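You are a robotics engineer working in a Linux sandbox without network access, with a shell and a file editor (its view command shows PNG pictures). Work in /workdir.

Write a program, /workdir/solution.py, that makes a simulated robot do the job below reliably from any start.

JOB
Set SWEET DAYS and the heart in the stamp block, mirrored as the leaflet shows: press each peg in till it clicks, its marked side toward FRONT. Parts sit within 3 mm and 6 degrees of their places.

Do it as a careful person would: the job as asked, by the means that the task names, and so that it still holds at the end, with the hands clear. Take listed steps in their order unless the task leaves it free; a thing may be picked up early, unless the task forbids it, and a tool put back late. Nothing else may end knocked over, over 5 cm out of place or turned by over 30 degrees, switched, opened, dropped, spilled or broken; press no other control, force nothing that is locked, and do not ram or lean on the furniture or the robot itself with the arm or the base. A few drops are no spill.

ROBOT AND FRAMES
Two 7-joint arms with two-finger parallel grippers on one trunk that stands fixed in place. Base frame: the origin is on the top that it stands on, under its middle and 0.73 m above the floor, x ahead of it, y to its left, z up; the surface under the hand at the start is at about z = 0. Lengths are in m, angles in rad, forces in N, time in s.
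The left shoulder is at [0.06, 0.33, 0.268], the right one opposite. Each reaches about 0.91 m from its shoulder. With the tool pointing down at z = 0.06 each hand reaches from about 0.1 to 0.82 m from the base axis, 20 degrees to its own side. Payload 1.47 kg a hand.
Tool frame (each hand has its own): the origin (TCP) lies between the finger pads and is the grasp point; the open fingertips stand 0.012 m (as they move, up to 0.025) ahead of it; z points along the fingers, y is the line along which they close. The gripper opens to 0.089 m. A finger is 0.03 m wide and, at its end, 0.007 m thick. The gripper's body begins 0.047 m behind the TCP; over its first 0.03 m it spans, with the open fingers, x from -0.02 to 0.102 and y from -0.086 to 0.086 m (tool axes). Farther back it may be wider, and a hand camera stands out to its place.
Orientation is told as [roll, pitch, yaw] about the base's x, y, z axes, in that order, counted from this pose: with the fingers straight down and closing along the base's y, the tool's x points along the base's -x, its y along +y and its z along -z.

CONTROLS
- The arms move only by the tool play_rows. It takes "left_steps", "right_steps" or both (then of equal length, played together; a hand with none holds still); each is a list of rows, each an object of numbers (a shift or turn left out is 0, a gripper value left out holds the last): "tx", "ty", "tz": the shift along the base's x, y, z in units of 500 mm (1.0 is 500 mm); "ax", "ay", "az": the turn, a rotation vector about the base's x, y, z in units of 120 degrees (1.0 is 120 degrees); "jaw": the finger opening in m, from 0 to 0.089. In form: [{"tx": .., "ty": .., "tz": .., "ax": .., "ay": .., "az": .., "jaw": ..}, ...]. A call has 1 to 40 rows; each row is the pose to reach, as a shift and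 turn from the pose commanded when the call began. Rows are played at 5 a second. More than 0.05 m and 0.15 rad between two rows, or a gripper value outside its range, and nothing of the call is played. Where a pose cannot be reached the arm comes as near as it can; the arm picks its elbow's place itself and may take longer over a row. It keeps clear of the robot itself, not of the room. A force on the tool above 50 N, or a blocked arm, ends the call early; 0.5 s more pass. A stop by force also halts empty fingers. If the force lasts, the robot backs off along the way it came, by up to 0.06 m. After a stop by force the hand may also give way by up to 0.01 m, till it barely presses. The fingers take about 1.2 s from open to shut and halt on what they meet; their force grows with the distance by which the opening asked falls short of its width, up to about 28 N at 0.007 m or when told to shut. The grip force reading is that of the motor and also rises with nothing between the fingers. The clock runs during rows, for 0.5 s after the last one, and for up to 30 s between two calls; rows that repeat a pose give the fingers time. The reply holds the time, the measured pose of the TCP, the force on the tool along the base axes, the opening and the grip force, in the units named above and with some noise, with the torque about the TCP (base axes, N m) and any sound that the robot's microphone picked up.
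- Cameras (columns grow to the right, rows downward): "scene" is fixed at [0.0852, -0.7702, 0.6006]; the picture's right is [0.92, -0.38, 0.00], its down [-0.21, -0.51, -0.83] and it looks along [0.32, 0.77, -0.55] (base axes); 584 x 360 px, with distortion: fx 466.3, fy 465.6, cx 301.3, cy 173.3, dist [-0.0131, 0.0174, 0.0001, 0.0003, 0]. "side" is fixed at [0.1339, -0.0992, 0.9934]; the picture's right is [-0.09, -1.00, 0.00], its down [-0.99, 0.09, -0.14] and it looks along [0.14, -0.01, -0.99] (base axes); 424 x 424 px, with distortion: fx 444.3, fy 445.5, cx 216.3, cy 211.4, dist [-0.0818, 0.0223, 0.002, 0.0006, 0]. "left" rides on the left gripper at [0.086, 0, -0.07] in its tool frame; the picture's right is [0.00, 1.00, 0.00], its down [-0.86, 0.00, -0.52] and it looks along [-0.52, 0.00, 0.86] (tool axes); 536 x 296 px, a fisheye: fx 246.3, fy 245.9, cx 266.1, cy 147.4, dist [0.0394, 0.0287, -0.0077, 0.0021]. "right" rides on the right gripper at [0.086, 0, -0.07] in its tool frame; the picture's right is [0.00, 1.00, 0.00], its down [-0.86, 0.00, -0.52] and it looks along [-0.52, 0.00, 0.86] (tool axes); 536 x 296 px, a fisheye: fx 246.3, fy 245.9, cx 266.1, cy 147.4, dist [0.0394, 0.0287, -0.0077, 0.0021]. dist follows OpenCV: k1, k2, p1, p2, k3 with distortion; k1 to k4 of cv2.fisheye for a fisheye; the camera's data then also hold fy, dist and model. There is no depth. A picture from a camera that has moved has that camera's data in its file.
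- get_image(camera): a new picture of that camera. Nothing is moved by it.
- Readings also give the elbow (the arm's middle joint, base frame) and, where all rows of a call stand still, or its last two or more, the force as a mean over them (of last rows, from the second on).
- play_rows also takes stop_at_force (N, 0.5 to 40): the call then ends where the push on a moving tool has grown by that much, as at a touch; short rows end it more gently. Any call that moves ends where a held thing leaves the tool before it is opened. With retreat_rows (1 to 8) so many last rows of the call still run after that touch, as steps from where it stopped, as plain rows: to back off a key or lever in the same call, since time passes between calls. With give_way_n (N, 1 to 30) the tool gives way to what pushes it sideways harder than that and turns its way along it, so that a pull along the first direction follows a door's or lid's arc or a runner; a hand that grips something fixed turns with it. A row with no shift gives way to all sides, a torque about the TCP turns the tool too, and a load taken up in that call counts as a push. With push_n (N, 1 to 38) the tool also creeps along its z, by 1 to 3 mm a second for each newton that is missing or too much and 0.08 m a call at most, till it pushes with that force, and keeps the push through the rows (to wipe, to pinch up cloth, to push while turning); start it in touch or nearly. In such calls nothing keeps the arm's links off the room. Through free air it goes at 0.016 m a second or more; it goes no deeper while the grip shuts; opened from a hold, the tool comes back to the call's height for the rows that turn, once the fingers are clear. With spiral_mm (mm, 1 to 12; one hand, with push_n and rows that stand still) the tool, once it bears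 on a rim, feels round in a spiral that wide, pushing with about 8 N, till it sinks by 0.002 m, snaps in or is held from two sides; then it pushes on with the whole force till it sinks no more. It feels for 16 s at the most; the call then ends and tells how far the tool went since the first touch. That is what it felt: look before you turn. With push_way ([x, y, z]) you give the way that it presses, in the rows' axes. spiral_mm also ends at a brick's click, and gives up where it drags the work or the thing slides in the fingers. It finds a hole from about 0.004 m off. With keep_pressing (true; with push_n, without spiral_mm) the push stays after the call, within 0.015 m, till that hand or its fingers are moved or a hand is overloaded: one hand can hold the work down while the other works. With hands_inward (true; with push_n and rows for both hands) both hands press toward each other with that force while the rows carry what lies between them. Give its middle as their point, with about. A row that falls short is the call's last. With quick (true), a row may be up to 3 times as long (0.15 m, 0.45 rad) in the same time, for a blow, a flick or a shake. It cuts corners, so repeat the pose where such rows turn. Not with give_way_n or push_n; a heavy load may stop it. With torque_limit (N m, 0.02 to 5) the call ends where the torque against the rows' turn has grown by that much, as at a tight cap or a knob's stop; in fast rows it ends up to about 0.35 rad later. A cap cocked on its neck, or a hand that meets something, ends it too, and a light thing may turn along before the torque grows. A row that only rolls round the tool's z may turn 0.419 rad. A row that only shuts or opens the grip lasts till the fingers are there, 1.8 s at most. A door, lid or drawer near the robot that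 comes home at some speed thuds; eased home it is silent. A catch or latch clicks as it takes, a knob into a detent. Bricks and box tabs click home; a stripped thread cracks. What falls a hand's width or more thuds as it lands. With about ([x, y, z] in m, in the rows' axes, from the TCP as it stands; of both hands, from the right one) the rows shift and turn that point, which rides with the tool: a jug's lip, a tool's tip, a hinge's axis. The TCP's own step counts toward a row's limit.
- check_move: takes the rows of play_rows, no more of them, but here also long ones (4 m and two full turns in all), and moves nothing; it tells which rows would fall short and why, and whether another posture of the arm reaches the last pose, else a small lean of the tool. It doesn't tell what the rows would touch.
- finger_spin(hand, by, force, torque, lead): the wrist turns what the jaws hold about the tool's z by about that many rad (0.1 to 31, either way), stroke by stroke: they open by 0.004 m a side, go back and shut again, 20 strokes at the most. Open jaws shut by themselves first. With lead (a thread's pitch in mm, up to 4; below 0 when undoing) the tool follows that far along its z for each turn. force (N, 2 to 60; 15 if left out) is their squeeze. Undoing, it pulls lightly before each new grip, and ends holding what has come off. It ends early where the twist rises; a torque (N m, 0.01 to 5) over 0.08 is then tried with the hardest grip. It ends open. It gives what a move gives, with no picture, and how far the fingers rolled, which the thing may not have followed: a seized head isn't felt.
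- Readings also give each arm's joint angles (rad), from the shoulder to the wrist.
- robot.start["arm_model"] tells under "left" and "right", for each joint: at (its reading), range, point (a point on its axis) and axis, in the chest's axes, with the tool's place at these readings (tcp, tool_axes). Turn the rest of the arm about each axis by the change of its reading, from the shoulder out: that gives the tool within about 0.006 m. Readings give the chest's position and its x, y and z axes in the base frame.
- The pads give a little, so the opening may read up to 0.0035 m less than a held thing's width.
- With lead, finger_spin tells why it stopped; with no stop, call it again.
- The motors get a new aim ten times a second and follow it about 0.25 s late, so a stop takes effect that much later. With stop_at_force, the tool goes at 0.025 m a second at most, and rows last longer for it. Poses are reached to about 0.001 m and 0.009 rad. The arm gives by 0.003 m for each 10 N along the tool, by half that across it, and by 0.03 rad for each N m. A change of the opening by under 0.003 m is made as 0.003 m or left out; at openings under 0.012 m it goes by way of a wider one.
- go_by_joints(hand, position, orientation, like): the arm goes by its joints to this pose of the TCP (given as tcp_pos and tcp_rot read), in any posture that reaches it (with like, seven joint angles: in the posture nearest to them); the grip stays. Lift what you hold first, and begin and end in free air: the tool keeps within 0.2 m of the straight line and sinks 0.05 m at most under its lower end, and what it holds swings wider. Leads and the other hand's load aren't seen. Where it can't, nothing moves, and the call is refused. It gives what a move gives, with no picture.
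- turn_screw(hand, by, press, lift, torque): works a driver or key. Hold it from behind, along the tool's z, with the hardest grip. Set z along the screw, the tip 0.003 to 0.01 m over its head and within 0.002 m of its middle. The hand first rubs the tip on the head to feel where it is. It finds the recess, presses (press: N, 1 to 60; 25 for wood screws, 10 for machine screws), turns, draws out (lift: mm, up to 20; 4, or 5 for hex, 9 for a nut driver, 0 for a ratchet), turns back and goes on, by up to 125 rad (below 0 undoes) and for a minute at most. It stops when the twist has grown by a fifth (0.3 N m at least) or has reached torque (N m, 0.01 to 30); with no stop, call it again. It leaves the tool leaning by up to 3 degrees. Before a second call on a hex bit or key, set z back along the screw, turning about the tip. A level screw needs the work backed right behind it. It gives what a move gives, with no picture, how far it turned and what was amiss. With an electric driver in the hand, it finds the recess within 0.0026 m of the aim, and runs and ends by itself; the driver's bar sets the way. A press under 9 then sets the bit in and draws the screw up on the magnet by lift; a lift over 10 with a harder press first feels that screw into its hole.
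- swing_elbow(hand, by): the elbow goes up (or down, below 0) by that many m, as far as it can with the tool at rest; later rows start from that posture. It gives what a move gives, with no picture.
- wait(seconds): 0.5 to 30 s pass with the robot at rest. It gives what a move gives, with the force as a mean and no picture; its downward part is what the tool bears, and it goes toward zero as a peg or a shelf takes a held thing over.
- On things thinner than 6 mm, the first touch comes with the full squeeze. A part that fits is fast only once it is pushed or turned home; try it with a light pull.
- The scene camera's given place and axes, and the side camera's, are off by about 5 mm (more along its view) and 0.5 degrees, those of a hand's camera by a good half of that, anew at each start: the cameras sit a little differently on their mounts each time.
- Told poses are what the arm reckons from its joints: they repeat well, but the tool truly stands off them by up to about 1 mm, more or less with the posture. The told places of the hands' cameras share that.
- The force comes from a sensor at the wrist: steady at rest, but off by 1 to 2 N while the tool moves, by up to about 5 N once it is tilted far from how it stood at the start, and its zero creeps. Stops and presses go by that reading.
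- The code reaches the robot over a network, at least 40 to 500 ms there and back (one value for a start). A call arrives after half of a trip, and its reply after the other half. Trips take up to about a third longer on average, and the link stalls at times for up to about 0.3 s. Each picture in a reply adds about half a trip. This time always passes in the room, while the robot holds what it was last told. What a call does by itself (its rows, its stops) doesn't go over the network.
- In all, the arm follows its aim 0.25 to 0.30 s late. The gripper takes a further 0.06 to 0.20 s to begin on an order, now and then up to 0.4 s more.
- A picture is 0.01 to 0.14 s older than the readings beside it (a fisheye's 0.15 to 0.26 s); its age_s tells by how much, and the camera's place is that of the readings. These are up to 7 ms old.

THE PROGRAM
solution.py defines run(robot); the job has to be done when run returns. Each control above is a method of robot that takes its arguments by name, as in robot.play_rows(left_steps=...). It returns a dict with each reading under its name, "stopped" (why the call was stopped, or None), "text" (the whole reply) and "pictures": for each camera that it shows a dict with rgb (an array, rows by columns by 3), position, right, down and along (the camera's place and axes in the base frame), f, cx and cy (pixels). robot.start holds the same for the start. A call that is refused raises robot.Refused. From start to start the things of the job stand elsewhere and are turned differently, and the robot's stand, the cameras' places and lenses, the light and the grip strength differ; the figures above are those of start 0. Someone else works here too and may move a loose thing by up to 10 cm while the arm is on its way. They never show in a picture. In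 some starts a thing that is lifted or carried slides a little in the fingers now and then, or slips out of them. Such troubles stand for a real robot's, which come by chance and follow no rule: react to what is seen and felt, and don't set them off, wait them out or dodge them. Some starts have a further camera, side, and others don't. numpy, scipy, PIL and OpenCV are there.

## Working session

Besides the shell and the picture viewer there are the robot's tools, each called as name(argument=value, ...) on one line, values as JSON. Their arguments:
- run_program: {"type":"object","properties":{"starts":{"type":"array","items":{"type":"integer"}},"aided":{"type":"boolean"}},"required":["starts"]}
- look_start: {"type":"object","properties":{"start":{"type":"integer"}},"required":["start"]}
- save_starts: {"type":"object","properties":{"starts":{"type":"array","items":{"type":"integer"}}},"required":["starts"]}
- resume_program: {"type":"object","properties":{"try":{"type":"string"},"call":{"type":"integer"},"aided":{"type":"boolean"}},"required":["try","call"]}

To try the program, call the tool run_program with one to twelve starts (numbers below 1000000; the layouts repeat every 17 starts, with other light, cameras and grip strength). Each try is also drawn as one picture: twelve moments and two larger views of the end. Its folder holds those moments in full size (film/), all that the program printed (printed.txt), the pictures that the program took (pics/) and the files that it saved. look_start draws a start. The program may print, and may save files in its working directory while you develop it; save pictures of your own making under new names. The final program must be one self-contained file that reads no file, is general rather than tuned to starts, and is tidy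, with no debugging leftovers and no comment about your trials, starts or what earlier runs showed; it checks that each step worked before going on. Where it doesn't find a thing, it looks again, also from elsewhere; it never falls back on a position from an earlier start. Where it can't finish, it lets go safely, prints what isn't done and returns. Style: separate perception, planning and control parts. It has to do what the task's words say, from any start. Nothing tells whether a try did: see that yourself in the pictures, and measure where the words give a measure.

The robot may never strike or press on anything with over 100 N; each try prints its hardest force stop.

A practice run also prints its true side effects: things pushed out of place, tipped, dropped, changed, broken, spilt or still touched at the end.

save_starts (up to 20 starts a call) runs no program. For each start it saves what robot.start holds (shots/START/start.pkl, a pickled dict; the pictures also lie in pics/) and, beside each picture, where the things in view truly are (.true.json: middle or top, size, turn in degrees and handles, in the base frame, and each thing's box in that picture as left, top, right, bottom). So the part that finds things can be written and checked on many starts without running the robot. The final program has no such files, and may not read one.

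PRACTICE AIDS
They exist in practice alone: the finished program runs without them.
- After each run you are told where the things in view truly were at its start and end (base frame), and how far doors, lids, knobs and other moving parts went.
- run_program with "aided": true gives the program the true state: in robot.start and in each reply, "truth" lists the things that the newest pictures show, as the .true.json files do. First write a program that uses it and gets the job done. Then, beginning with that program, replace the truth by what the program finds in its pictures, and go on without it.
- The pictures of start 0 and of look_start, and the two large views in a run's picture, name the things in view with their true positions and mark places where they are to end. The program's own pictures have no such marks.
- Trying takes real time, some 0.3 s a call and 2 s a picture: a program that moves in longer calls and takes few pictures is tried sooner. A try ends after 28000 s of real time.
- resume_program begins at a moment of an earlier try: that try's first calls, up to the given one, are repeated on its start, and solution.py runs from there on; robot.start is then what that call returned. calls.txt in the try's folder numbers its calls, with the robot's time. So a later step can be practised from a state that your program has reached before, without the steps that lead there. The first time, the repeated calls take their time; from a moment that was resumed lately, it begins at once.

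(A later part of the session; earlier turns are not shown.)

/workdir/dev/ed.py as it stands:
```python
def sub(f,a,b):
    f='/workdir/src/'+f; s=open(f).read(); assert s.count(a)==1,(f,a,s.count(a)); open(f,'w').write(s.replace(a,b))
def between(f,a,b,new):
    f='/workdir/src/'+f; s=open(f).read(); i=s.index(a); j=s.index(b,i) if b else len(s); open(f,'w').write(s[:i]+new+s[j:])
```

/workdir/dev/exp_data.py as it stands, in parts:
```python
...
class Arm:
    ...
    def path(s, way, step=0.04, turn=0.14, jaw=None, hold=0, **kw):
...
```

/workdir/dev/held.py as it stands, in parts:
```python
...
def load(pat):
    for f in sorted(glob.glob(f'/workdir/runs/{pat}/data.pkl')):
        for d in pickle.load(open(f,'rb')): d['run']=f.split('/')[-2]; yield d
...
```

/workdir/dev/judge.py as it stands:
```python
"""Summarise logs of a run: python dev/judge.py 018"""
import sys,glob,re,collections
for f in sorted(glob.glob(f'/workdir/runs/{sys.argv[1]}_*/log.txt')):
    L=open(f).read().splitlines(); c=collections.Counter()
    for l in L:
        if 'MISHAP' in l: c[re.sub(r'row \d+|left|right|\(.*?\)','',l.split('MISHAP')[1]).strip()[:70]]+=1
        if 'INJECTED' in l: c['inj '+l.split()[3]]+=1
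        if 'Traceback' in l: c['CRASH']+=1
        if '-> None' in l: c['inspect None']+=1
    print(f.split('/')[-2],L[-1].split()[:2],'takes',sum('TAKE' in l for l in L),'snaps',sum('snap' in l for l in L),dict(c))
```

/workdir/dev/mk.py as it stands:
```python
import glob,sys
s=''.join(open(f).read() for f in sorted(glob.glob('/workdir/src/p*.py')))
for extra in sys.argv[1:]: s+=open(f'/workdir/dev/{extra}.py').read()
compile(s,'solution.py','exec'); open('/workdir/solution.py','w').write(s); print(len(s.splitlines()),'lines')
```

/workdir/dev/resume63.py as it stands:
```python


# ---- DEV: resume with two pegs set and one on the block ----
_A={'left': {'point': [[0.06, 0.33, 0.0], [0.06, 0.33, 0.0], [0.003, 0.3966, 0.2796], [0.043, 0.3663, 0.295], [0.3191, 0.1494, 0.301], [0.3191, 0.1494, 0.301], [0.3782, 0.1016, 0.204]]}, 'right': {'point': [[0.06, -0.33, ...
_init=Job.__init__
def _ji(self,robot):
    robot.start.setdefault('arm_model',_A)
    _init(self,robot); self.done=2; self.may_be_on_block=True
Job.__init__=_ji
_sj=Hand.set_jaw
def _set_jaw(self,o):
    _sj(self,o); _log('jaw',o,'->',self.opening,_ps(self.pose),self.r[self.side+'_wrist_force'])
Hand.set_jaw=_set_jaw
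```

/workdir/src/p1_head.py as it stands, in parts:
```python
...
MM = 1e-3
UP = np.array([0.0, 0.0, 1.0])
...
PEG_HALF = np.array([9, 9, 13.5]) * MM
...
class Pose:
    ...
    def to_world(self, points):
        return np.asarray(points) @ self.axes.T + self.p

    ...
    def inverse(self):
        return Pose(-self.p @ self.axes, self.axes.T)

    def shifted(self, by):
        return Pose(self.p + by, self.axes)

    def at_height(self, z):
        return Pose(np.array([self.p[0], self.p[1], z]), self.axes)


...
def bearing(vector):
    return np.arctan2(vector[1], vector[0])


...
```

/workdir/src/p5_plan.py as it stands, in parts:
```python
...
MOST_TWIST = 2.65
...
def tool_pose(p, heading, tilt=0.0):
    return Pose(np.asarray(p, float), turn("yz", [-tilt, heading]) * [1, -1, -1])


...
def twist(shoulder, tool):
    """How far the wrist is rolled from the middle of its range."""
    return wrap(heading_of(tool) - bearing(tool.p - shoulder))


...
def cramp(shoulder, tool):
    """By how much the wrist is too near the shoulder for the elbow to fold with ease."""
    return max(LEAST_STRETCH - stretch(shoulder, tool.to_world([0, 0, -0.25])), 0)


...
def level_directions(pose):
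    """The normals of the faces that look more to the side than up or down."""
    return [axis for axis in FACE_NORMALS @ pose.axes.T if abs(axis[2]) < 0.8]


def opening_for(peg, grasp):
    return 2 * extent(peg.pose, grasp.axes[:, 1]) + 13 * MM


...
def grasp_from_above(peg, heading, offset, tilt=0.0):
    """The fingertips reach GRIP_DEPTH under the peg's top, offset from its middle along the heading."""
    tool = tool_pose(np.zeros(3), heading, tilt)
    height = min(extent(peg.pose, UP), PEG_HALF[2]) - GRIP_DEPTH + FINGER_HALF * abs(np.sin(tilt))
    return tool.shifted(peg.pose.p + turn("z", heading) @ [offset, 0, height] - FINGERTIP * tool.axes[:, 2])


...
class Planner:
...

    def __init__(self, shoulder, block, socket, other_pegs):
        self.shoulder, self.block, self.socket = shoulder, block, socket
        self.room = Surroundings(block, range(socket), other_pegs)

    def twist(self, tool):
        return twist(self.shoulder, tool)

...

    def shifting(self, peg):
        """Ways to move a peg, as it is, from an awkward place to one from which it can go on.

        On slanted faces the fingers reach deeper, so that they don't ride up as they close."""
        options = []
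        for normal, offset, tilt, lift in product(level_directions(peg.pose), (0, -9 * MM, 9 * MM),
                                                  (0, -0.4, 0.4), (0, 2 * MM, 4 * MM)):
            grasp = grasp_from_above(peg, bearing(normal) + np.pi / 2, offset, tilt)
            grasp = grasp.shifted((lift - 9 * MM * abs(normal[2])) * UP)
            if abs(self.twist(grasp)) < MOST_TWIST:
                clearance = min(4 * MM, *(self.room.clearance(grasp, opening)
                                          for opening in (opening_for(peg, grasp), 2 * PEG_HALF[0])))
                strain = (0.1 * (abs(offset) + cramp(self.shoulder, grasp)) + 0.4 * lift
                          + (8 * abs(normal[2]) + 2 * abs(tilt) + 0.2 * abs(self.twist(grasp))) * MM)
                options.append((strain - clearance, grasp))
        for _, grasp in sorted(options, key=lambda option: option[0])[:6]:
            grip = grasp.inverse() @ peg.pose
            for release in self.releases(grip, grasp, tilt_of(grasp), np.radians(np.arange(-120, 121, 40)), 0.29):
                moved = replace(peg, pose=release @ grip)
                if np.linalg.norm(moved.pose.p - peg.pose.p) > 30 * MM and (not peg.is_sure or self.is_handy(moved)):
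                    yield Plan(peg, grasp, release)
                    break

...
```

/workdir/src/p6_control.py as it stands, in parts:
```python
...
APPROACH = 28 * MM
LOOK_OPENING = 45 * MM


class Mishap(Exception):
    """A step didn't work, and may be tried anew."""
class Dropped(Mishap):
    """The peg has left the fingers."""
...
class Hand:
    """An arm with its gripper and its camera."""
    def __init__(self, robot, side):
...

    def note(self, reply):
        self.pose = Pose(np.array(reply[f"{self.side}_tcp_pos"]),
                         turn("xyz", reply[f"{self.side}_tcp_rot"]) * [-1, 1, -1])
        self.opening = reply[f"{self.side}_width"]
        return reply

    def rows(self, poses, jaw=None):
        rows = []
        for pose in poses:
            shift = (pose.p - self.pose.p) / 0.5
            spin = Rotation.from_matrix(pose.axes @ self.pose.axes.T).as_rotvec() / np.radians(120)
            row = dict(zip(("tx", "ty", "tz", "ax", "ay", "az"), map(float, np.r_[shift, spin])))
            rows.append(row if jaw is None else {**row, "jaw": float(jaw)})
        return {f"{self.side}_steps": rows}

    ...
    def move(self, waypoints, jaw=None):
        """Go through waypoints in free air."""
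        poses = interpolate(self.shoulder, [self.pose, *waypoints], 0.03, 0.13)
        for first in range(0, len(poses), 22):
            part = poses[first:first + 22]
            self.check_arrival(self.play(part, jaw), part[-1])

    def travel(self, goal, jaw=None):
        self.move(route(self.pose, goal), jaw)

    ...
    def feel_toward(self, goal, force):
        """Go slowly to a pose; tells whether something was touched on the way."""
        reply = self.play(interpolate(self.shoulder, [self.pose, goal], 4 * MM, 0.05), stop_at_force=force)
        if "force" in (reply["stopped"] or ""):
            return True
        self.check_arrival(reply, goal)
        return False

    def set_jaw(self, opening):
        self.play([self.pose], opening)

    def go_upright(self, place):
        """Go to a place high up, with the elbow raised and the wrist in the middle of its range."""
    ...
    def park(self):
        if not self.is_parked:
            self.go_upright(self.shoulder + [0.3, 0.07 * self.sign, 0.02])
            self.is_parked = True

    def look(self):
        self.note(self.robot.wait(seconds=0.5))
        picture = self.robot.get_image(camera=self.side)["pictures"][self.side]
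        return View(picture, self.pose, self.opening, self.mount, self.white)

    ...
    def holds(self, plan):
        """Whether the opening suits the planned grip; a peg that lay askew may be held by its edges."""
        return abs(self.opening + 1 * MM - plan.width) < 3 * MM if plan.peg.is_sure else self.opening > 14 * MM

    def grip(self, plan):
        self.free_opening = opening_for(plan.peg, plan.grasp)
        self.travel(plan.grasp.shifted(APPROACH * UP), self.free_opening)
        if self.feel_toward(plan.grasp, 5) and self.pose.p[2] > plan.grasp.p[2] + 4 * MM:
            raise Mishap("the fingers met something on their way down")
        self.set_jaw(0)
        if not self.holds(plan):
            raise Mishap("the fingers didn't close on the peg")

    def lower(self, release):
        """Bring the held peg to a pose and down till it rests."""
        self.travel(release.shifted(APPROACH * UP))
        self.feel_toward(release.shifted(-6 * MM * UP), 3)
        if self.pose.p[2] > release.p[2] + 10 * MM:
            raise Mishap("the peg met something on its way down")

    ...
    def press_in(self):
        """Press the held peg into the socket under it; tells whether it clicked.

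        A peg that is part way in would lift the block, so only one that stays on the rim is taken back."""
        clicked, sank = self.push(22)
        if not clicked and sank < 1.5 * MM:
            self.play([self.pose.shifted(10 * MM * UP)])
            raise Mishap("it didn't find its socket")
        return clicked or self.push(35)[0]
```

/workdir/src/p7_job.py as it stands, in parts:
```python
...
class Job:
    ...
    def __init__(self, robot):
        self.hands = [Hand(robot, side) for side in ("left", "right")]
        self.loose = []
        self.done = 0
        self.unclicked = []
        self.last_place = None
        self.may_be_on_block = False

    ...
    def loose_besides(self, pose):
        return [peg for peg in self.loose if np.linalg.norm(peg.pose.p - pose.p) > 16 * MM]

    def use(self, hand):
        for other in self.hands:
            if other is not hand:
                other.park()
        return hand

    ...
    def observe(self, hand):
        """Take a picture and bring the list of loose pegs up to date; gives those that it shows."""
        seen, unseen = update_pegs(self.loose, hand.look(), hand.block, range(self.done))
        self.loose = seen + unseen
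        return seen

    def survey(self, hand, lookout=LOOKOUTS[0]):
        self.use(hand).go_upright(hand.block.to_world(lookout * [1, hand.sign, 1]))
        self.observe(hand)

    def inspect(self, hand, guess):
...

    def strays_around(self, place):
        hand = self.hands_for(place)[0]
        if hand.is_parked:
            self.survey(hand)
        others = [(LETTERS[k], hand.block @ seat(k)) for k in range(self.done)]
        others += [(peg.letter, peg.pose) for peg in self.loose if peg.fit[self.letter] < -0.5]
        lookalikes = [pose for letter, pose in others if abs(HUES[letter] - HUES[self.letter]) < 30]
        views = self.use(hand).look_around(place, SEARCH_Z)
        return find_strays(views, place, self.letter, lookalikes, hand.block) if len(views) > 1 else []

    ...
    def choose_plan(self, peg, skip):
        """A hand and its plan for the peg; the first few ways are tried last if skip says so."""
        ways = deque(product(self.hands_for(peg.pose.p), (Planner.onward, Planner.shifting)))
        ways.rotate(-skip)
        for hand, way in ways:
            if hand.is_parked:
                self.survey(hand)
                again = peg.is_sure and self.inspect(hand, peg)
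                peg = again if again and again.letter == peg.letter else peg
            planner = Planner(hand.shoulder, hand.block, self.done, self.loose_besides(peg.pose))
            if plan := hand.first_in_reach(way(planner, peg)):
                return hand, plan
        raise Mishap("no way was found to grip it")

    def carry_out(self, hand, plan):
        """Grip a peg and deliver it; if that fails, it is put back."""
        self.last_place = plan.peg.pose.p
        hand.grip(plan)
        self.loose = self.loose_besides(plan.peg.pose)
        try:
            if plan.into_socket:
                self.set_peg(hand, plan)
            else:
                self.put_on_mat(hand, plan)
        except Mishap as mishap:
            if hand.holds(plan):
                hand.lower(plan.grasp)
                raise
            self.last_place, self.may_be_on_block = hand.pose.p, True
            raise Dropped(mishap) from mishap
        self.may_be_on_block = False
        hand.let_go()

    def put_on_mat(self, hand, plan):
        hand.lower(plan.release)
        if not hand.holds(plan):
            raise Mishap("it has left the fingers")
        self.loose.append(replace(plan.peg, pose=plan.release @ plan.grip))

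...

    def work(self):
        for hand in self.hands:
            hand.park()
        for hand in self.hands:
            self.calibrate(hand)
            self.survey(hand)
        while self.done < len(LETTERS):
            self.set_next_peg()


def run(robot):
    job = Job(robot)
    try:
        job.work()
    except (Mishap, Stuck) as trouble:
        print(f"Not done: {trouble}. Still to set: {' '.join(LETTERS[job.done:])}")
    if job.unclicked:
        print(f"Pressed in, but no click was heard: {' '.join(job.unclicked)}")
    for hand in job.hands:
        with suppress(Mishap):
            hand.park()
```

```bash
cd /workdir && python - <<'E'
import sys; sys.path.insert(0,'dev')
from ed import *
sub('p5_plan.py','''    def __init__(self, shoulder, block, socket, other_pegs):
        self.shoulder, self.block, self.socket = shoulder, block, socket
''','''    def __init__(self, shoulder, block, socket, other_pegs, failed_grasps):
        self.shoulder, self.block, self.socket, self.failed_grasps = shoulder, block, socket, failed_grasps
''')
between('p5_plan.py','''    def shifting(self, peg):''','''            grip = grasp.inverse() @ peg.pose
            for release''','''    def awkwardness(self, peg, grasp):
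        """A cost, as a length, for want of room, for a strained arm and for being like a grasp that has failed."""
        clearance = min(4 * MM, *(self.room.clearance(grasp, opening)
                                  for opening in (opening_for(peg, grasp), 2 * PEG_HALF[0])))
        failures = sum(np.linalg.norm(old.p - grasp.p) < 7 * MM and abs(old.axes[:, 1] @ grasp.axes[:, 1]) > 0.95
                       for old in self.failed_grasps)
        return (max(-clearance, -4 * clearance) + 0.1 * cramp(self.shoulder, grasp)
                + (0.2 * abs(self.twist(grasp)) + 5 * failures) * MM)

    def shifting(self, peg):
        """Ways to move a peg, as it is, from an awkward place to one from which it can go on.

        On slanted faces the fingers reach deeper, so that they don't ride up as they close."""
        options = []
        for normal, offset, tilt, lift in product(level_directions(peg.pose), (0, -9 * MM, 9 * MM),
                                                  (0, -0.4, 0.4), (0, 2 * MM, 4 * MM)):
            grasp = grasp_from_above(peg, bearing(normal) + np.pi / 2, offset, tilt)
            grasp = grasp.shifted((lift - 9 * MM * abs(normal[2])) * UP)
            if abs(self.twist(grasp)) < MOST_TWIST:
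                weakness = 0.1 * abs(offset) + 0.4 * lift + (8 * abs(normal[2]) + 2 * abs(tilt)) * MM
                options.append((weakness + self.awkwardness(peg, grasp), grasp))
        for _, grasp in sorted(options, key=lambda option: option[0])[:6]:
''')
sub('p7_job.py','''        self.unclicked = []
''','''        self.unclicked = []
        self.failed_grasps = []
''')
sub('p7_job.py','''self.loose_besides(peg.pose))
''','''self.loose_besides(peg.pose), self.failed_grasps)
''')
sub('p7_job.py','''        hand.grip(plan)
''','''        if not hand.grip(plan):
            self.failed_grasps.append(plan.grasp)
            raise Mishap("the fingers didn't get hold of it")
''')
between('p6_control.py','''    def grip(self, plan):''','''    def lower(''','''    def grip(self, plan):
        """Go down over a peg and close the fingers, unless they meet something; tells whether it is held."""
        self.free_opening = opening_for(plan.peg, plan.grasp)
        self.travel(plan.grasp.shifted(APPROACH * UP), self.free_opening)
        if self.feel_toward(plan.grasp, 5) and self.pose.p[2] > plan.grasp.p[2] + 4 * MM:
            return False
        self.set_jaw(0)
        return self.holds(plan)

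''')
E
cat src/p3_pegs.py
```

```text
# --------------------------------------------------------------------------
# Perception: where the loose pegs are
# --------------------------------------------------------------------------

PEG_CORNERS = box_corners(-PEG_HALF, PEG_HALF)
FACE_NORMALS = np.vstack([np.eye(3), -np.eye(3)])
ON_FACE = PEG_CORNERS @ FACE_NORMALS.T > 0
PEG_EDGES = np.array([(a, b) for a in range(8) for b in range(a) if (ON_FACE[a] & ON_FACE[b]).sum() == 2])
EDGE_FACES = ON_FACE[PEG_EDGES[:, 0]] & ON_FACE[PEG_EDGES[:, 1]]
FACE_CORNERS = np.array([np.flatnonzero(corners) for corners in ON_FACE.T])
ON_ITS_SIDE = turn("y", np.pi / 2)


def block_bodies(block, filled):
    """The fence, the block and the pegs set in it, each as the corners of a box."""
    floor = MAT_Z - BLOCK_Z
    boxes = [box_corners([*FENCE[::2], floor], [*FENCE[1::2], floor + FENCE_HEIGHT]),
             box_corners([*BLOCK_BASE[::2], floor], [*BLOCK_BASE[1::2], 0])]
    boxes += [1.1 * PEG_CORNERS + seat(k).p for k in filled]
    return [block.to_world(box) for box in boxes]


def seat(index):
    """The pose of a peg that is home in its socket, in the block's frame."""
    return Pose(SOCKETS[index] + UP * (PEG_HALF[2] - SOCKET_DEPTH), np.eye(3))


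class MatView:
    """A view with what stands out from the mat worked out."""
    face_weights = np.ones(6)

    def __init__(self, view, block, filled):
        self.view = view
        covered = view.hidden.copy()
        for body in block_bodies(block, filled):
            covered |= view.outline(body)
        on_board = np.zeros(covered.shape, np.uint8)
        ground = plane_grid(BOARD + np.array([1, -1, 1, -1]) * 10 * MM, 10 * MM, MAT_Z - BLOCK_Z)
        rim = np.vstack([ground[0], ground[:, -1], ground[-1, ::-1], ground[::-1, 0]])
        cv2.fillPoly(on_board, [view.project(block.to_world(rim)).round().astype(np.int32)], 1)
        self.on_mat = (on_board > 0) & ~covered
        self.known = (~covered).astype(np.float32)

        peg_size = 2 * PEG_HALF[0] * view.focal[0] / (view.camera.p[2] - MAT_Z)
        smooth = blur(view.rgb, 0.7)
        weight = self.on_mat[..., None] * np.ones(3, np.float32) + 1e-6
        filled_in = blur(smooth * weight, 0.5 * peg_size) / blur(weight, 0.5 * peg_size)
        plain = np.where(self.on_mat[..., None], smooth, filled_in).astype(np.uint8)
        ratio = (smooth + 8) / (cv2.medianBlur(plain, int(1.6 * peg_size) * 2 + 1) + np.float32(8))
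        self.tone = np.log(ratio)

        light = ratio.mean(axis=2)
        tint = np.linalg.norm(ratio - light[..., None], axis=2) / np.sqrt(light)
        contrast = np.hypot(tint / 0.18, np.where(light > 1, (light - 1) / 0.45, (1 - light) / 0.65)) * self.known
        level = np.maximum(1, 0.45 * cv2.dilate(contrast, np.ones((5, 5))))
        solid = cv2.morphologyEx(np.tanh((contrast / level) ** 2 - 1).astype(np.float32), cv2.MORPH_CLOSE,
                                 cv2.getStructuringElement(cv2.MORPH_ELLIPSE, (int(peg_size / 4) * 2 + 1,) * 2))
        self.stands_out = solid * self.known

    def shows_well(self, pose):
        """Whether a peg there would be seen from above and hardly hidden."""
        ray = pose.p - self.view.camera.p
        known = sample(self.known, self.view.project(pose.to_world(PEG_CORNERS)), outside=0)
        return np.linalg.norm(ray[:2]) < -1.3 * ray[2] and known.mean() > 0.7


def find_shapes(mat_view, block):
    """The poses of the peg-shaped things that lie in plain view on the board."""
    view, step = mat_view.view, 2 * MM
    grid = block.to_world(plane_grid(BOARD, step, MAT_Z - BLOCK_Z + 12 * MM))
    pixels = view.project(grid)
    rays = grid - view.camera.p
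    steep = np.linalg.norm(rays[..., :2], axis=2) < -1.6 * rays[..., 2]
    left = np.maximum(mat_view.stands_out, 0) * mat_view.on_mat
    shapes = []
    for _ in range(24):
        blobs = blur(sample(left, pixels, outside=0), 6 * MM / step) * steep
        if blobs.max() < 0.3:
            break
        spot = grid[np.unravel_index(blobs.argmax(), blobs.shape)]
        score, pose = max((fit_shape(mat_view, spot, lying) for lying in (False, True)), key=lambda fit: fit[0])
        left[view.outline(spot + 0.7 * PEG_CORNERS)] = 0
        if score > 0.3 and all(np.linalg.norm(pose.p - other.p) > 16 * MM for other in shapes):
            shapes.append(pose)
            left[view.outline(pose.to_world(1.3 * PEG_CORNERS))] = 0
    return [pose for pose in shapes if mat_view.shows_well(pose)]


def resting_poses(places, lying):
    """Middles and axes of pegs that rest on the mat, from rows of (x, y, yaw)."""
    height = MAT_Z + PEG_HALF[0 if lying else 2]
    middles = np.column_stack([places[:, :2], np.full(len(places), height)])
    axes = Rotation.from_rotvec(places[:, 2:] * UP).as_matrix()
    return middles, axes @ ON_ITS_SIDE if lying else axes


def shape_score(cues, middles, axes, gap):
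    """How well each pose explains a MatView or a ColourView: a peg's faces stand out, and its edges show."""
    view = cues.view
    corners = view.project(middles[:, None] + PEG_CORNERS @ axes.transpose(0, 2, 1))
    eye = np.einsum("ni,nij->nj", view.camera.p - middles, axes)
    facing = eye @ FACE_NORMALS.T > np.tile(PEG_HALF, 2)

    quads = corners[:, FACE_CORNERS]
    u, v = (a.ravel() for a in np.meshgrid(*[np.linspace(0.125, 0.875, 4)] * 2))
    inner = np.column_stack([(1 - u) * (1 - v), (1 - u) * v, u * (1 - v), u * v]) @ quads
    first, second = quads[:, :, 3] - quads[:, :, 0], quads[:, :, 2] - quads[:, :, 1]
    area = 0.5 * np.abs(first[..., 0] * second[..., 1] - first[..., 1] * second[..., 0]) * facing
    covered = (sample(cues.stands_out, inner, outside=0).mean(axis=2) * area) @ cues.face_weights

    starts = corners[:, PEG_EDGES[:, 0]]
    spans = corners[:, PEG_EDGES[:, 1]] - starts
    length = np.linalg.norm(spans, axis=2) + 1e-9
    across = (gap * spans[..., ::-1] * [1, -1] / length[..., None])[:, :, None]
    along = starts[:, :, None] + np.linspace(0.12, 0.88, 5)[:, None] * spans[:, :, None]
    step = np.linalg.norm(sample(cues.tone, along + across) - sample(cues.tone, along - across), axis=3)
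    shown = (np.tanh(step / 0.6) - 0.35) * sample(cues.known, along, outside=0)
    edges = (shown.mean(axis=2) * length * (facing @ EDGE_FACES.T)).sum(axis=1)

    size = 2 * PEG_HALF[0] * view.focal[0] / np.linalg.norm(eye, axis=1).mean()
    return covered / (5 * size ** 2) + edges / (6 * size)


def fit_shape(mat_view, spot, lying):
    """The best pose near a spot for a standing or a lying peg, as (score, pose)."""
    def best_of(places, gap, count):
        middles, axes = resting_poses(places, lying)
        scores = shape_score(mat_view, middles, axes, gap)
        order = np.argsort(-scores)[:count]
        return places[order], scores[order]

    shifts = np.arange(-7.5, 8, 2.5) * MM
    yaws = np.radians(np.arange(0, 180 if lying else 90, 15))
    places, _ = best_of(np.array(list(product(spot[0] + shifts, spot[1] + shifts, yaws))), 2.2, 12)
    steps = np.array(list(product((-1, 0, 1), repeat=3))) * [1.3 * MM, 1.3 * MM, np.radians(7)]
    for scale, gap, count in ((1, 1.6, 6), (1, 1.3, 3), (0.5, 1.1, 2), (0.5, 1.1, 1), (0.25, 1.1, 1), (0.12, 1.1, 1)):
        nearby = np.unique((places[:, None] + scale * steps).reshape(-1, 3).round(7), axis=0)
        places, scores = best_of(nearby, gap, count)
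    middles, axes = resting_poses(places, lying)
    return scores[0], Pose(middles[0], axes[0])
```

```bash
cd /workdir && ls start0/pics pics | head -60; python - <<'E'
import json
t=json.load(open('/workdir/shots/0/pics/000_scene.true.json')) if __import__('os').path.exists('/workdir/shots/0/pics/000_scene.true.json') else None
print(json.dumps(t)[:1500] if t else 'none')
E
```

```text
pics:
m.png
m1.png
m2.png

start0/pics:
000_left.json
000_left.png
000_right.json
000_right.png
000_scene.json
000_scene.png
000_side.json
000_side.png
{"time_s": 0.0, "things": [{"name": "pink letter peg", "centre": [0.38, 0.13, 0.032], "size": [0.018, 0.018, 0.027], "yaw": 0.0, "tilt": 0, "foot_top_z": [0.018, 0.045], "box": [263, 148, 273, 162]}, {"name": "teal letter peg", "centre": [0.25, -0.24, 0.032], "size": [0.018, 0.018, 0.027], "yaw": -90.0, "tilt": 0, "foot_top_z": [0.018, 0.045], "box": [262, 267, 277, 287]}, {"name": "yellow letter peg", "centre": [0.25, 0.04, 0.032], "size": [0.018, 0.018, 0.027], "yaw": -90.0, "tilt": 0, "foot_top_z": [0.018, 0.045], "box": [219, 180, 230, 195]}, {"name": "yellow letter peg", "centre": [0.369, -0.319, 0.027], "size": [0.018, 0.018, 0.027], "yaw": -92.0, "tilt": 90, "foot_top_z": [0.018, 0.036], "box": [346, 279, 364, 301]}, {"name": "purple letter peg", "centre": [0.25, -0.33, 0.032], "size": [0.018, 0.018, 0.027], "yaw": -180.0, "tilt": 0, "foot_top_z": [0.018, 0.045], "box": [282, 306, 297, 328]}, {"name": "blue letter peg", "centre": [0.315, 0.085, 0.032], "size": [0.018, 0.018, 0.027], "yaw": -90.0, "tilt": 0, "foot_top_z": [0.018, 0.045], "box": [243, 163, 253, 178]}, {"name": "orange letter peg", "centre": [0.38, -0.24, 0.032], "size": [0.018, 0.018, 0.027], "yaw": -75.0, "tilt": 0, "foot_top_z": [0.018, 0.045], "box": [332, 246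, 347, 265]}, {"name": "green letter peg", "centre": [0.25, 0.13, 0.032], "size": [0.018, 0.018, 0.027], "yaw": -110.0, "tilt": 0, "foot_top_z": [0.018, 0.045], "box": [210, 160, 219, 173]}, {"name": "pink letter peg", "centre": [0.38, 0.04, 0.03
```

View /workdir/runs/017_start107/film.png

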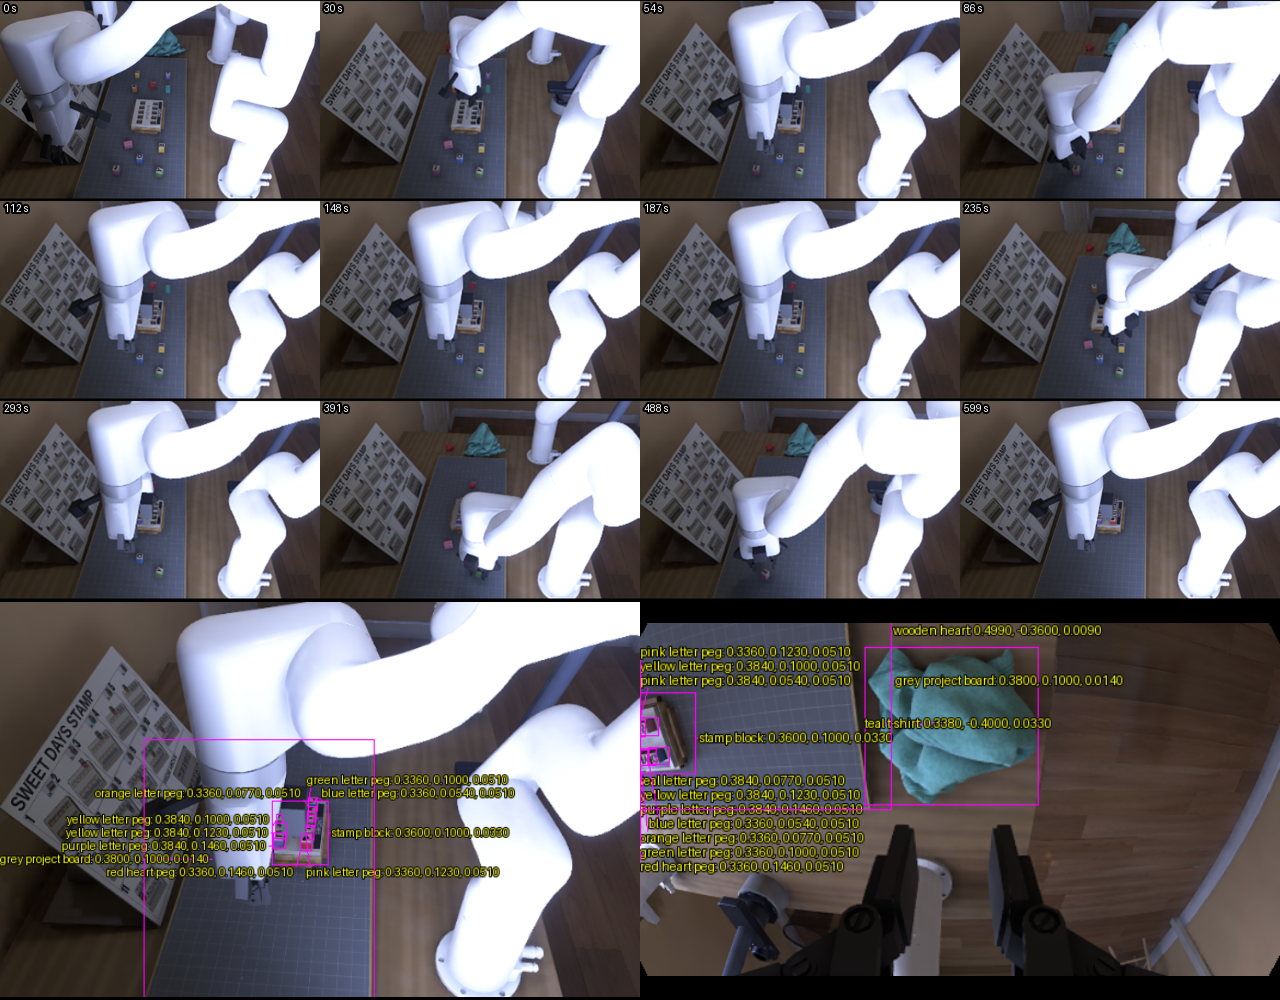

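```bash
cd /workdir && tail -2 runs/017_start107/calls.txt; python - <<'E'
t=open('/workdir/dev/resume63.py').read()
A=[l for l in t.splitlines() if l.startswith('_A=')][0]
open('/workdir/dev/photo.py','w').write('''

'''+A+'''
def run(robot):
    robot.start.setdefault('arm_model',_A)
    h=Hand(robot,'left')
    h.go_upright(np.array([0.36,0.1,0.2]))
    h.travel(tool_pose([0.35,0.1,0.11],np.pi),0.089)
    cv2.imwrite('block.png',cv2.resize(h.look().rgb.astype(np.uint8)[...,::-1],None,fx=2.5,fy=2.5,interpolation=cv2.INTER_CUBIC))
    for k,(y,z) in enumerate([(0.09,0.17),(0.0,0.12),(0.18,0.12)]):
        try:
            h.travel(tool_pose([0.52,y,z],np.pi,-1.15 if False else 0.0).at_height(0.2),0.089)
            h.move([tool_pose([0.53,y,z],np.pi,0.7)],0.089)
            cv2.imwrite('leaf%d.png'%k,cv2.resize(h.look().rgb.astype(np.uint8)[...,::-1],None,fx=2.5,fy=2.5,interpolation=cv2.INTER_CUBIC))
        except Mishap as m: print(m)
''')
E
ls runs | head -30; ls runs/00[1-3]*/ | head -60
```

```text
301 596.6 s play_rows
302 598.8 s go_by_joints
002_start0
003_start0
004_start0
005_start2
006_start2
007_start17
007_start18
007_start20
007_start21
007_start23
007_start24
007_start26
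007_start27
007_start29
007_start31
007_start32
007_start33
008_start15
008_start2
009_start15
010_start0
010_start1
010_start10
010_start14
010_start15
010_start3
010_start4
010_start6
011_start34
011_start36
runs/002_start0/:
calls.txt
film
film.png
pics
printed.txt
solution.py

runs/003_start0/:
calls.txt
film
film.png
pics
printed.txt
solution.py
```

```bash
cd /workdir && ls runs/002_start0/pics runs/003_start0/pics runs/004_start0/pics | grep png; python - <<'E'
import cv2,glob,numpy as np
fs=[f for f in sorted(glob.glob('/workdir/runs/00[23]_start0/pics/*.png')) if '000_' not in f and ('left' in f or 'right' in f)]
print(len(fs))
T=[cv2.putText(cv2.resize(cv2.imread(f),(268,148)),f.split('/')[-3][:3]+f.split('/')[-1][:5],(2,12),0,0.4,(0,255,255)) for f in fs][:25]
while len(T)%5: T.append(T[0]*0)
cv2.imwrite('/workdir/pics/m.png',np.vstack([np.hstack(T[i:i+5]) for i in range(0,len(T),5)]))
E
```

```text
000_left.png
000_right.png
000_scene.png
000_side.png
003_right.png
006_right.png
008_right.png
010_right.png
012_right.png
015_right.png
018_right.png
020_right.png
023_right.png
025_right.png
027_right.png
029_right.png
032_right.png
034_right.png
037_right.png
039_right.png
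043_right.png
044_scene.png
046_right.png
047_scene.png
049_right.png
050_scene.png
000_left.png
000_right.png
000_scene.png
000_side.png
024_right.png
026_right.png
029_right.png
031_right.png
033_right.png
036_right.png
061_right.png
064_right.png
067_right.png
068_scene.png
070_right.png
071_scene.png
073_right.png
078_right.png
079_scene.png
082_right.png
083_scene.png
084_side.png
087_right.png
000_left.png
000_right.png
000_scene.png
000_side.png
004_scene.png
006_scene.png
008_right.png
010_right.png
013_right.png
015_right.png
017_right.png
019_right.png
047_right.png
050_right.png
33
```

View /workdir/pics/m.png

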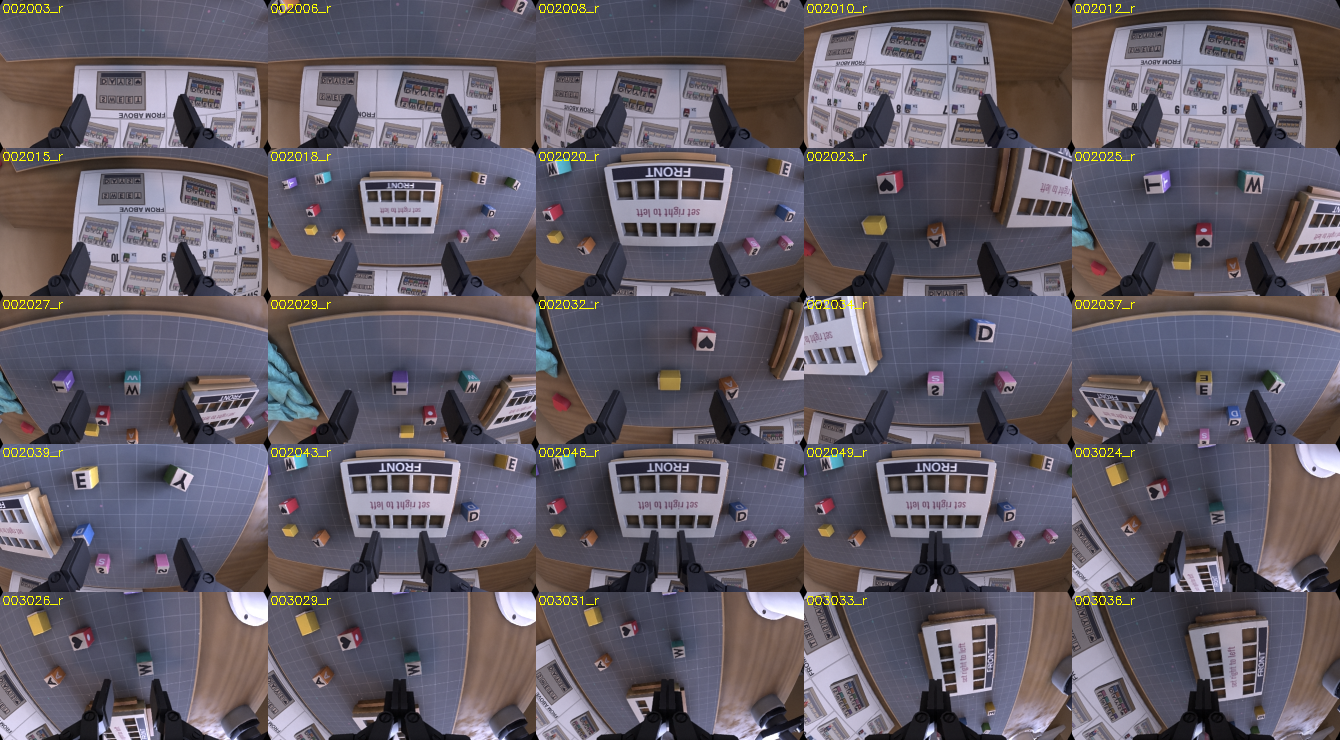

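```bash
cd /workdir && python - <<'E'
t=open('/workdir/dev/photo.py').read()
open('/workdir/dev/photo.py','w').write(t[:t.index("    for k,(y,z)")].replace("0.35,0.1,0.11],np.pi)","0.36,0.1,0.12],np.pi-0.001)").replace("h.travel(tool_pose([0.36,0.1,0.12],np.pi-0.001),0.089)","h.travel(tool_pose([0.37,0.1,0.13],0.0),0.089)"))
E
python dev/mk.py photo
```

```text
1397 lines
```

resume_program(try="017_start107", call=302)

```text
start 107: the program ran to its end; ended at 605 s after 4 calls; force stops 0; side effects: none; picture: runs/019_start107/film.png
truly, at the start (base frame, m): pink letter peg middle [0.43, 0.33, 0.032], turned 0.0 degrees; teal letter peg middle [0.296, -0.05, 0.027], turned -88.0 degrees; yellow letter peg middle [0.3, 0.24, 0.032], turned -90.0 degrees; yellow letter peg middle [0.43, -0.13, 0.032], turned 90.0 degrees; purple letter peg middle [0.3, -0.13, 0.032], turned 180.0 degrees; blue letter peg middle [0.365, 0.285, 0.032], turned -90.0 degrees; orange letter peg middle [0.43, -0.04, 0.032], turned -75.0 degrees; green letter peg middle [0.3, 0.33, 0.032], turned -110.0 degrees; pink letter peg middle [0.41, 0.232, 0.027], turned -163.0 degrees; red heart peg middle [0.359, -0.067, 0.027], turned -96.0 degrees; stamp leaflet middle [0.657, 0.091, 0.133], turned -89.0 degrees; stamp block middle [0.36, 0.1, 0.033], turned -90.0 degrees; grey project board middle [0.38, 0.1, 0.014], turned -90.0 degrees
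truly, at the end (base frame, m): pink letter peg middle [0.384, 0.054, 0.051], turned -90.0 degrees; teal letter peg middle [0.384, 0.077, 0.051], turned -90.0 degrees; yellow letter peg middle [0.384, 0.123, 0.051], turned -90.0 degrees; yellow letter peg middle [0.384, 0.1, 0.051], turned -91.0 degrees; purple letter peg middle [0.384, 0.146, 0.051], turned -91.0 degrees; blue letter peg middle [0.336, 0.054, 0.051], turned -90.0 degrees; orange letter peg middle [0.336, 0.077, 0.051], turned -91.0 degrees; green letter peg middle [0.336, 0.1, 0.051], turned -90.0 degrees; pink letter peg middle [0.336, 0.123, 0.051], turned -90.0 degrees; red heart peg middle [0.336, 0.146, 0.051], turned -91.0 degrees; stamp block middle [0.36, 0.1, 0.033], turned -90.0 degrees; grey project board middle [0.38, 0.1, 0.014], turned -90.0 degrees; teal t-shirt middle [0.338, -0.4, 0.033], its own corners (two of the hem, then the upper outer ends) [[0.259, -0.347, 0.002], [0.434, -0.327, 0.005], [0.405, -0.395, 0.001], [0.316, -0.403, 0.001]], the middle of its top edge [0.402, -0.417, 0.002], 18% lying open; stamp leaflet middle [0.657, 0.091, 0.133], turned -89.0 degrees; wooden heart middle [0.499, -0.36, 0.009], turned -75.0 degrees
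```

```bash
cd /workdir && python - <<'E'
import cv2,numpy as np
a=cv2.imread('runs/002_start0/pics/006_right.png')[::-1,::-1][50:180,170:480]
a=cv2.resize(a,None,fx=4,fy=4,interpolation=cv2.INTER_CUBIC)
b=cv2.imread('runs/019_start107/block.png')[:, 50:50+a.shape[1]]
cv2.imwrite('pics/m.png',np.vstack([a,b[:640]]))
E
```

```text
(no output)
```

View /workdir/pics/m.png

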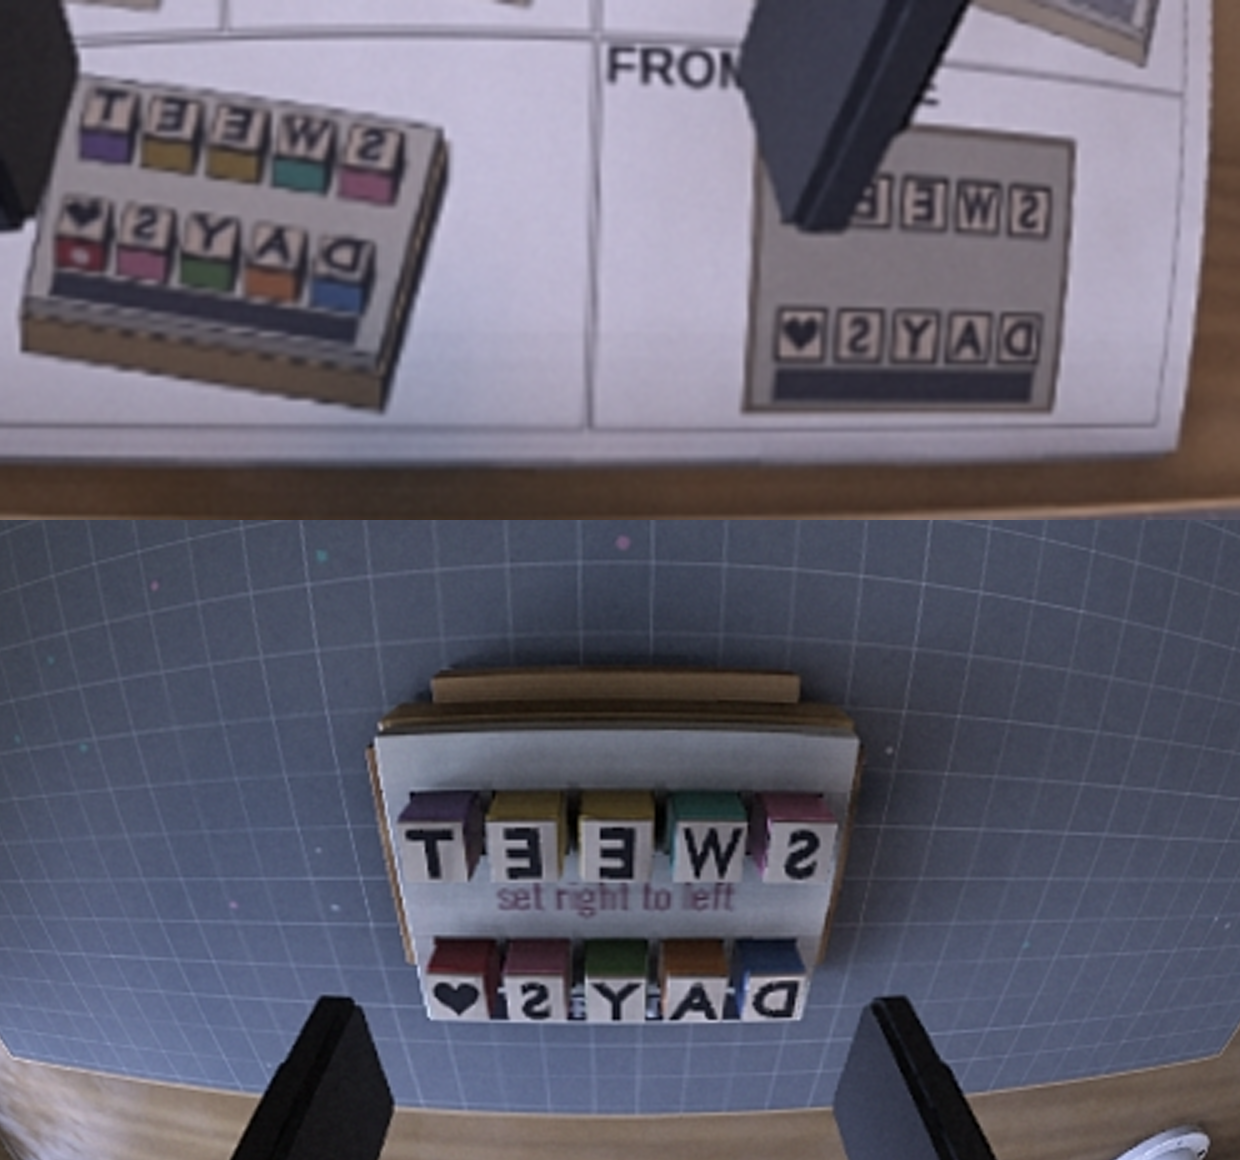

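```bash
cd /workdir && F='s/ elb \[[^]]*\] q \[[^]]*\]//;s/  */ /g'; sed -e "$F" runs/015_start63/log.txt | grep -E "play_rows|go_by" | grep -v "changed by as much\|snap\|held thing" | cut -c1-200; sed -e "$F" runs/015_start63/log.txt | grep -E "F \[" | cut -c1-150 | tail -12; grep -n "50\|force" runs/015_start63/calls.txt | grep -v "s play_rows$\|s wait$\|s get_image$\|check_move$\|joints$" | head; python dev/mk.py; python - <<'E'
import re,ast
s=open('/workdir/solution.py').read()
t=ast.parse(s)
names=set()
for n in ast.walk(t):
    if isinstance(n,(ast.FunctionDef,ast.ClassDef)): names.add(n.name)
    if isinstance(n,ast.Name) and isinstance(n.ctx,ast.Store): names.add(n.id)
    if isinstance(n,ast.Attribute) and isinstance(n.ctx,ast.Store): names.add(n.attr)
    if isinstance(n,(ast.Import,ast.ImportFrom)): names|={a.asname or a.name for a in n.names}
print([n for n in names if len(re.findall(r'\b'+re.escape(n)+r'\b',s))<2])
print([(i+1,len(l)) for i,l in enumerate(s.splitlines()) if len(l)>120])
E
python -m pyflakes solution.py 2>&1 | head
```

```text
737 1699.5 play_rows left [392.5 7.6 90.9] F [ 1.6 -0.4 4.2] w0.0 the force on the tool passed its limit at 50 
224 837.6 play_rows left [413.2 240.6 43.5] F [0.5 2.3 1.4] w0.0 the held thing left the tool; the commanded 
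366 1073.0 play_rows left [399.8 263.3 47.9] F [0.1 0.1 0.4] w26.9 the force on the tool changed by as much as 
386 1105.6 play_rows left [412.7 240.8 49.1] F [0.9 1.6 1.5] w17.9 the force on the tool changed by as much as 
403 1132.4 play_rows left [383.3 5. 105. ] F [-0.1 0.1 -0.6] w17.9 the force on the tool changed by as much as 
405 1137.9 play_rows left [424.1 269.8 57.2] F [-0.3 0. -0.2] w17.9 the force on the tool changed by as much as 
547 1377.6 play_rows left [399.9 242.2 57.2] F [-0.3 -0.5 -0.2] w17.9 the force on the tool changed by as much as 
564 1401.9 play_rows left [384.3 5.4 105.2] F [-0.3 -0.2 -0.8] w17.9 the force on the tool changed by as much as 
566 1407.9 play_rows left [401.5 246.8 57. ] F [-0.7 -0.1 -0.4] w17.9 the force on the tool changed by as much as 
693 1623.8 play_rows left [422.1 263.1 57.2] F [-0.5 -0.8 -0.2] w17.9 the force on the tool changed by as much as 
710 1646.6 play_rows left [384.6 4.8 104.9] F [-0.3 -0.9 -0.5] w17.9 the force on the tool changed by as much as 
712 1652.9 play_rows left [423.1 267.5 56.6] F [-0.4 -0.8 -0.4] w17.9 the force on the tool changed by as much as 
737 1699.5 play_rows left [392.5 7.6 90.9] F [ 1.6 -0.4 4.2] w0.0 the force on the tool passed its limit at 50 
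1388 lines
['__matmul__']
[]
python3.13: No module named pyflakes
```

```bash
cd /workdir && python - <<'E'
import sys; sys.path.insert(0,'dev')
from ed import *
sub('p7_job.py','''raise Dropped(mishap) from mishap''','''raise Dropped("it has slipped out of the fingers") from mishap''')
sub('p7_job.py','''        self.use(hand).go_upright(hand.block.to_world(lookout * [1, hand.sign, 1]))
        self.observe(hand)
''','''        """Look over the hand's side of the board from a lookout, or from as near to it as the arm gets."""
        self.use(hand)
        with suppress(Mishap):
            hand.go_upright(hand.block.to_world(lookout * [1, hand.sign, 1]))
        self.observe(hand)
''')
sub('p7_job.py','''    def work(self):
        for hand in self.hands:
            hand.park()
''','''    def park_hands(self):
        for hand in self.hands:
            with suppress(Mishap):
                hand.park()

    def work(self):
        self.park_hands()
''')
sub('p7_job.py','''    for hand in job.hands:
        with suppress(Mishap):
            hand.park()
''','''    job.park_hands()
''')
sub('p7_job.py','''    def use(self, hand):
''','''    def use(self, hand):
        """Make room for a hand by parking the other one."""
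''')
sub('p7_job.py','''    def strays_around(self, place):
''','''    def strays_around(self, place):
        """Look at a place from three sides for the next peg's colour; gives a list of (score, pose)."""
''')
sub('p6_control.py','''LOOK_OPENING = 45 * MM
''','''LOOK_OPENING = 45 * MM
LEAST_HOLD = 14 * MM
''')
sub('p6_control.py','''else self.opening > 14 * MM''','''else self.opening > LEAST_HOLD''')
sub('p6_control.py','''        if not clicked and sank < 1.5 * MM:
''','''        if not clicked and (sank < 1.5 * MM or self.opening < LEAST_HOLD):
''')
sub('p6_control.py','''    def rows(self, poses, jaw=None):
''','''    def rows(self, poses, jaw=None):
        """The arguments of play_rows that lead through some poses."""
''')
sub('p6_control.py','''    def note(self, reply):
''','''    def note(self, reply):
        """Take the tool's pose and the opening from a reply."""
''')
sub('p7_job.py','''    def put_on_mat(self, hand, plan):
        hand.lower(plan.release)
        if not hand.holds(plan):
            raise Mishap("it has left the fingers")
''','''    def put_on_mat(self, hand, plan):
        hand.lower(plan.release)
        if not hand.holds(plan):
            raise Mishap("it isn't held as planned")
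''')
E
sed -i "s/_wrap(Mishap,'__init__',before=.*/_wrap(Mishap,'__init__',before=lambda s,m:_log('MISHAP',m))/" dev/dbg.py
python dev/mk.py dbg; rm -rf bak/src_020; cp -r src bak/src_020
```

```text
1463 lines
```

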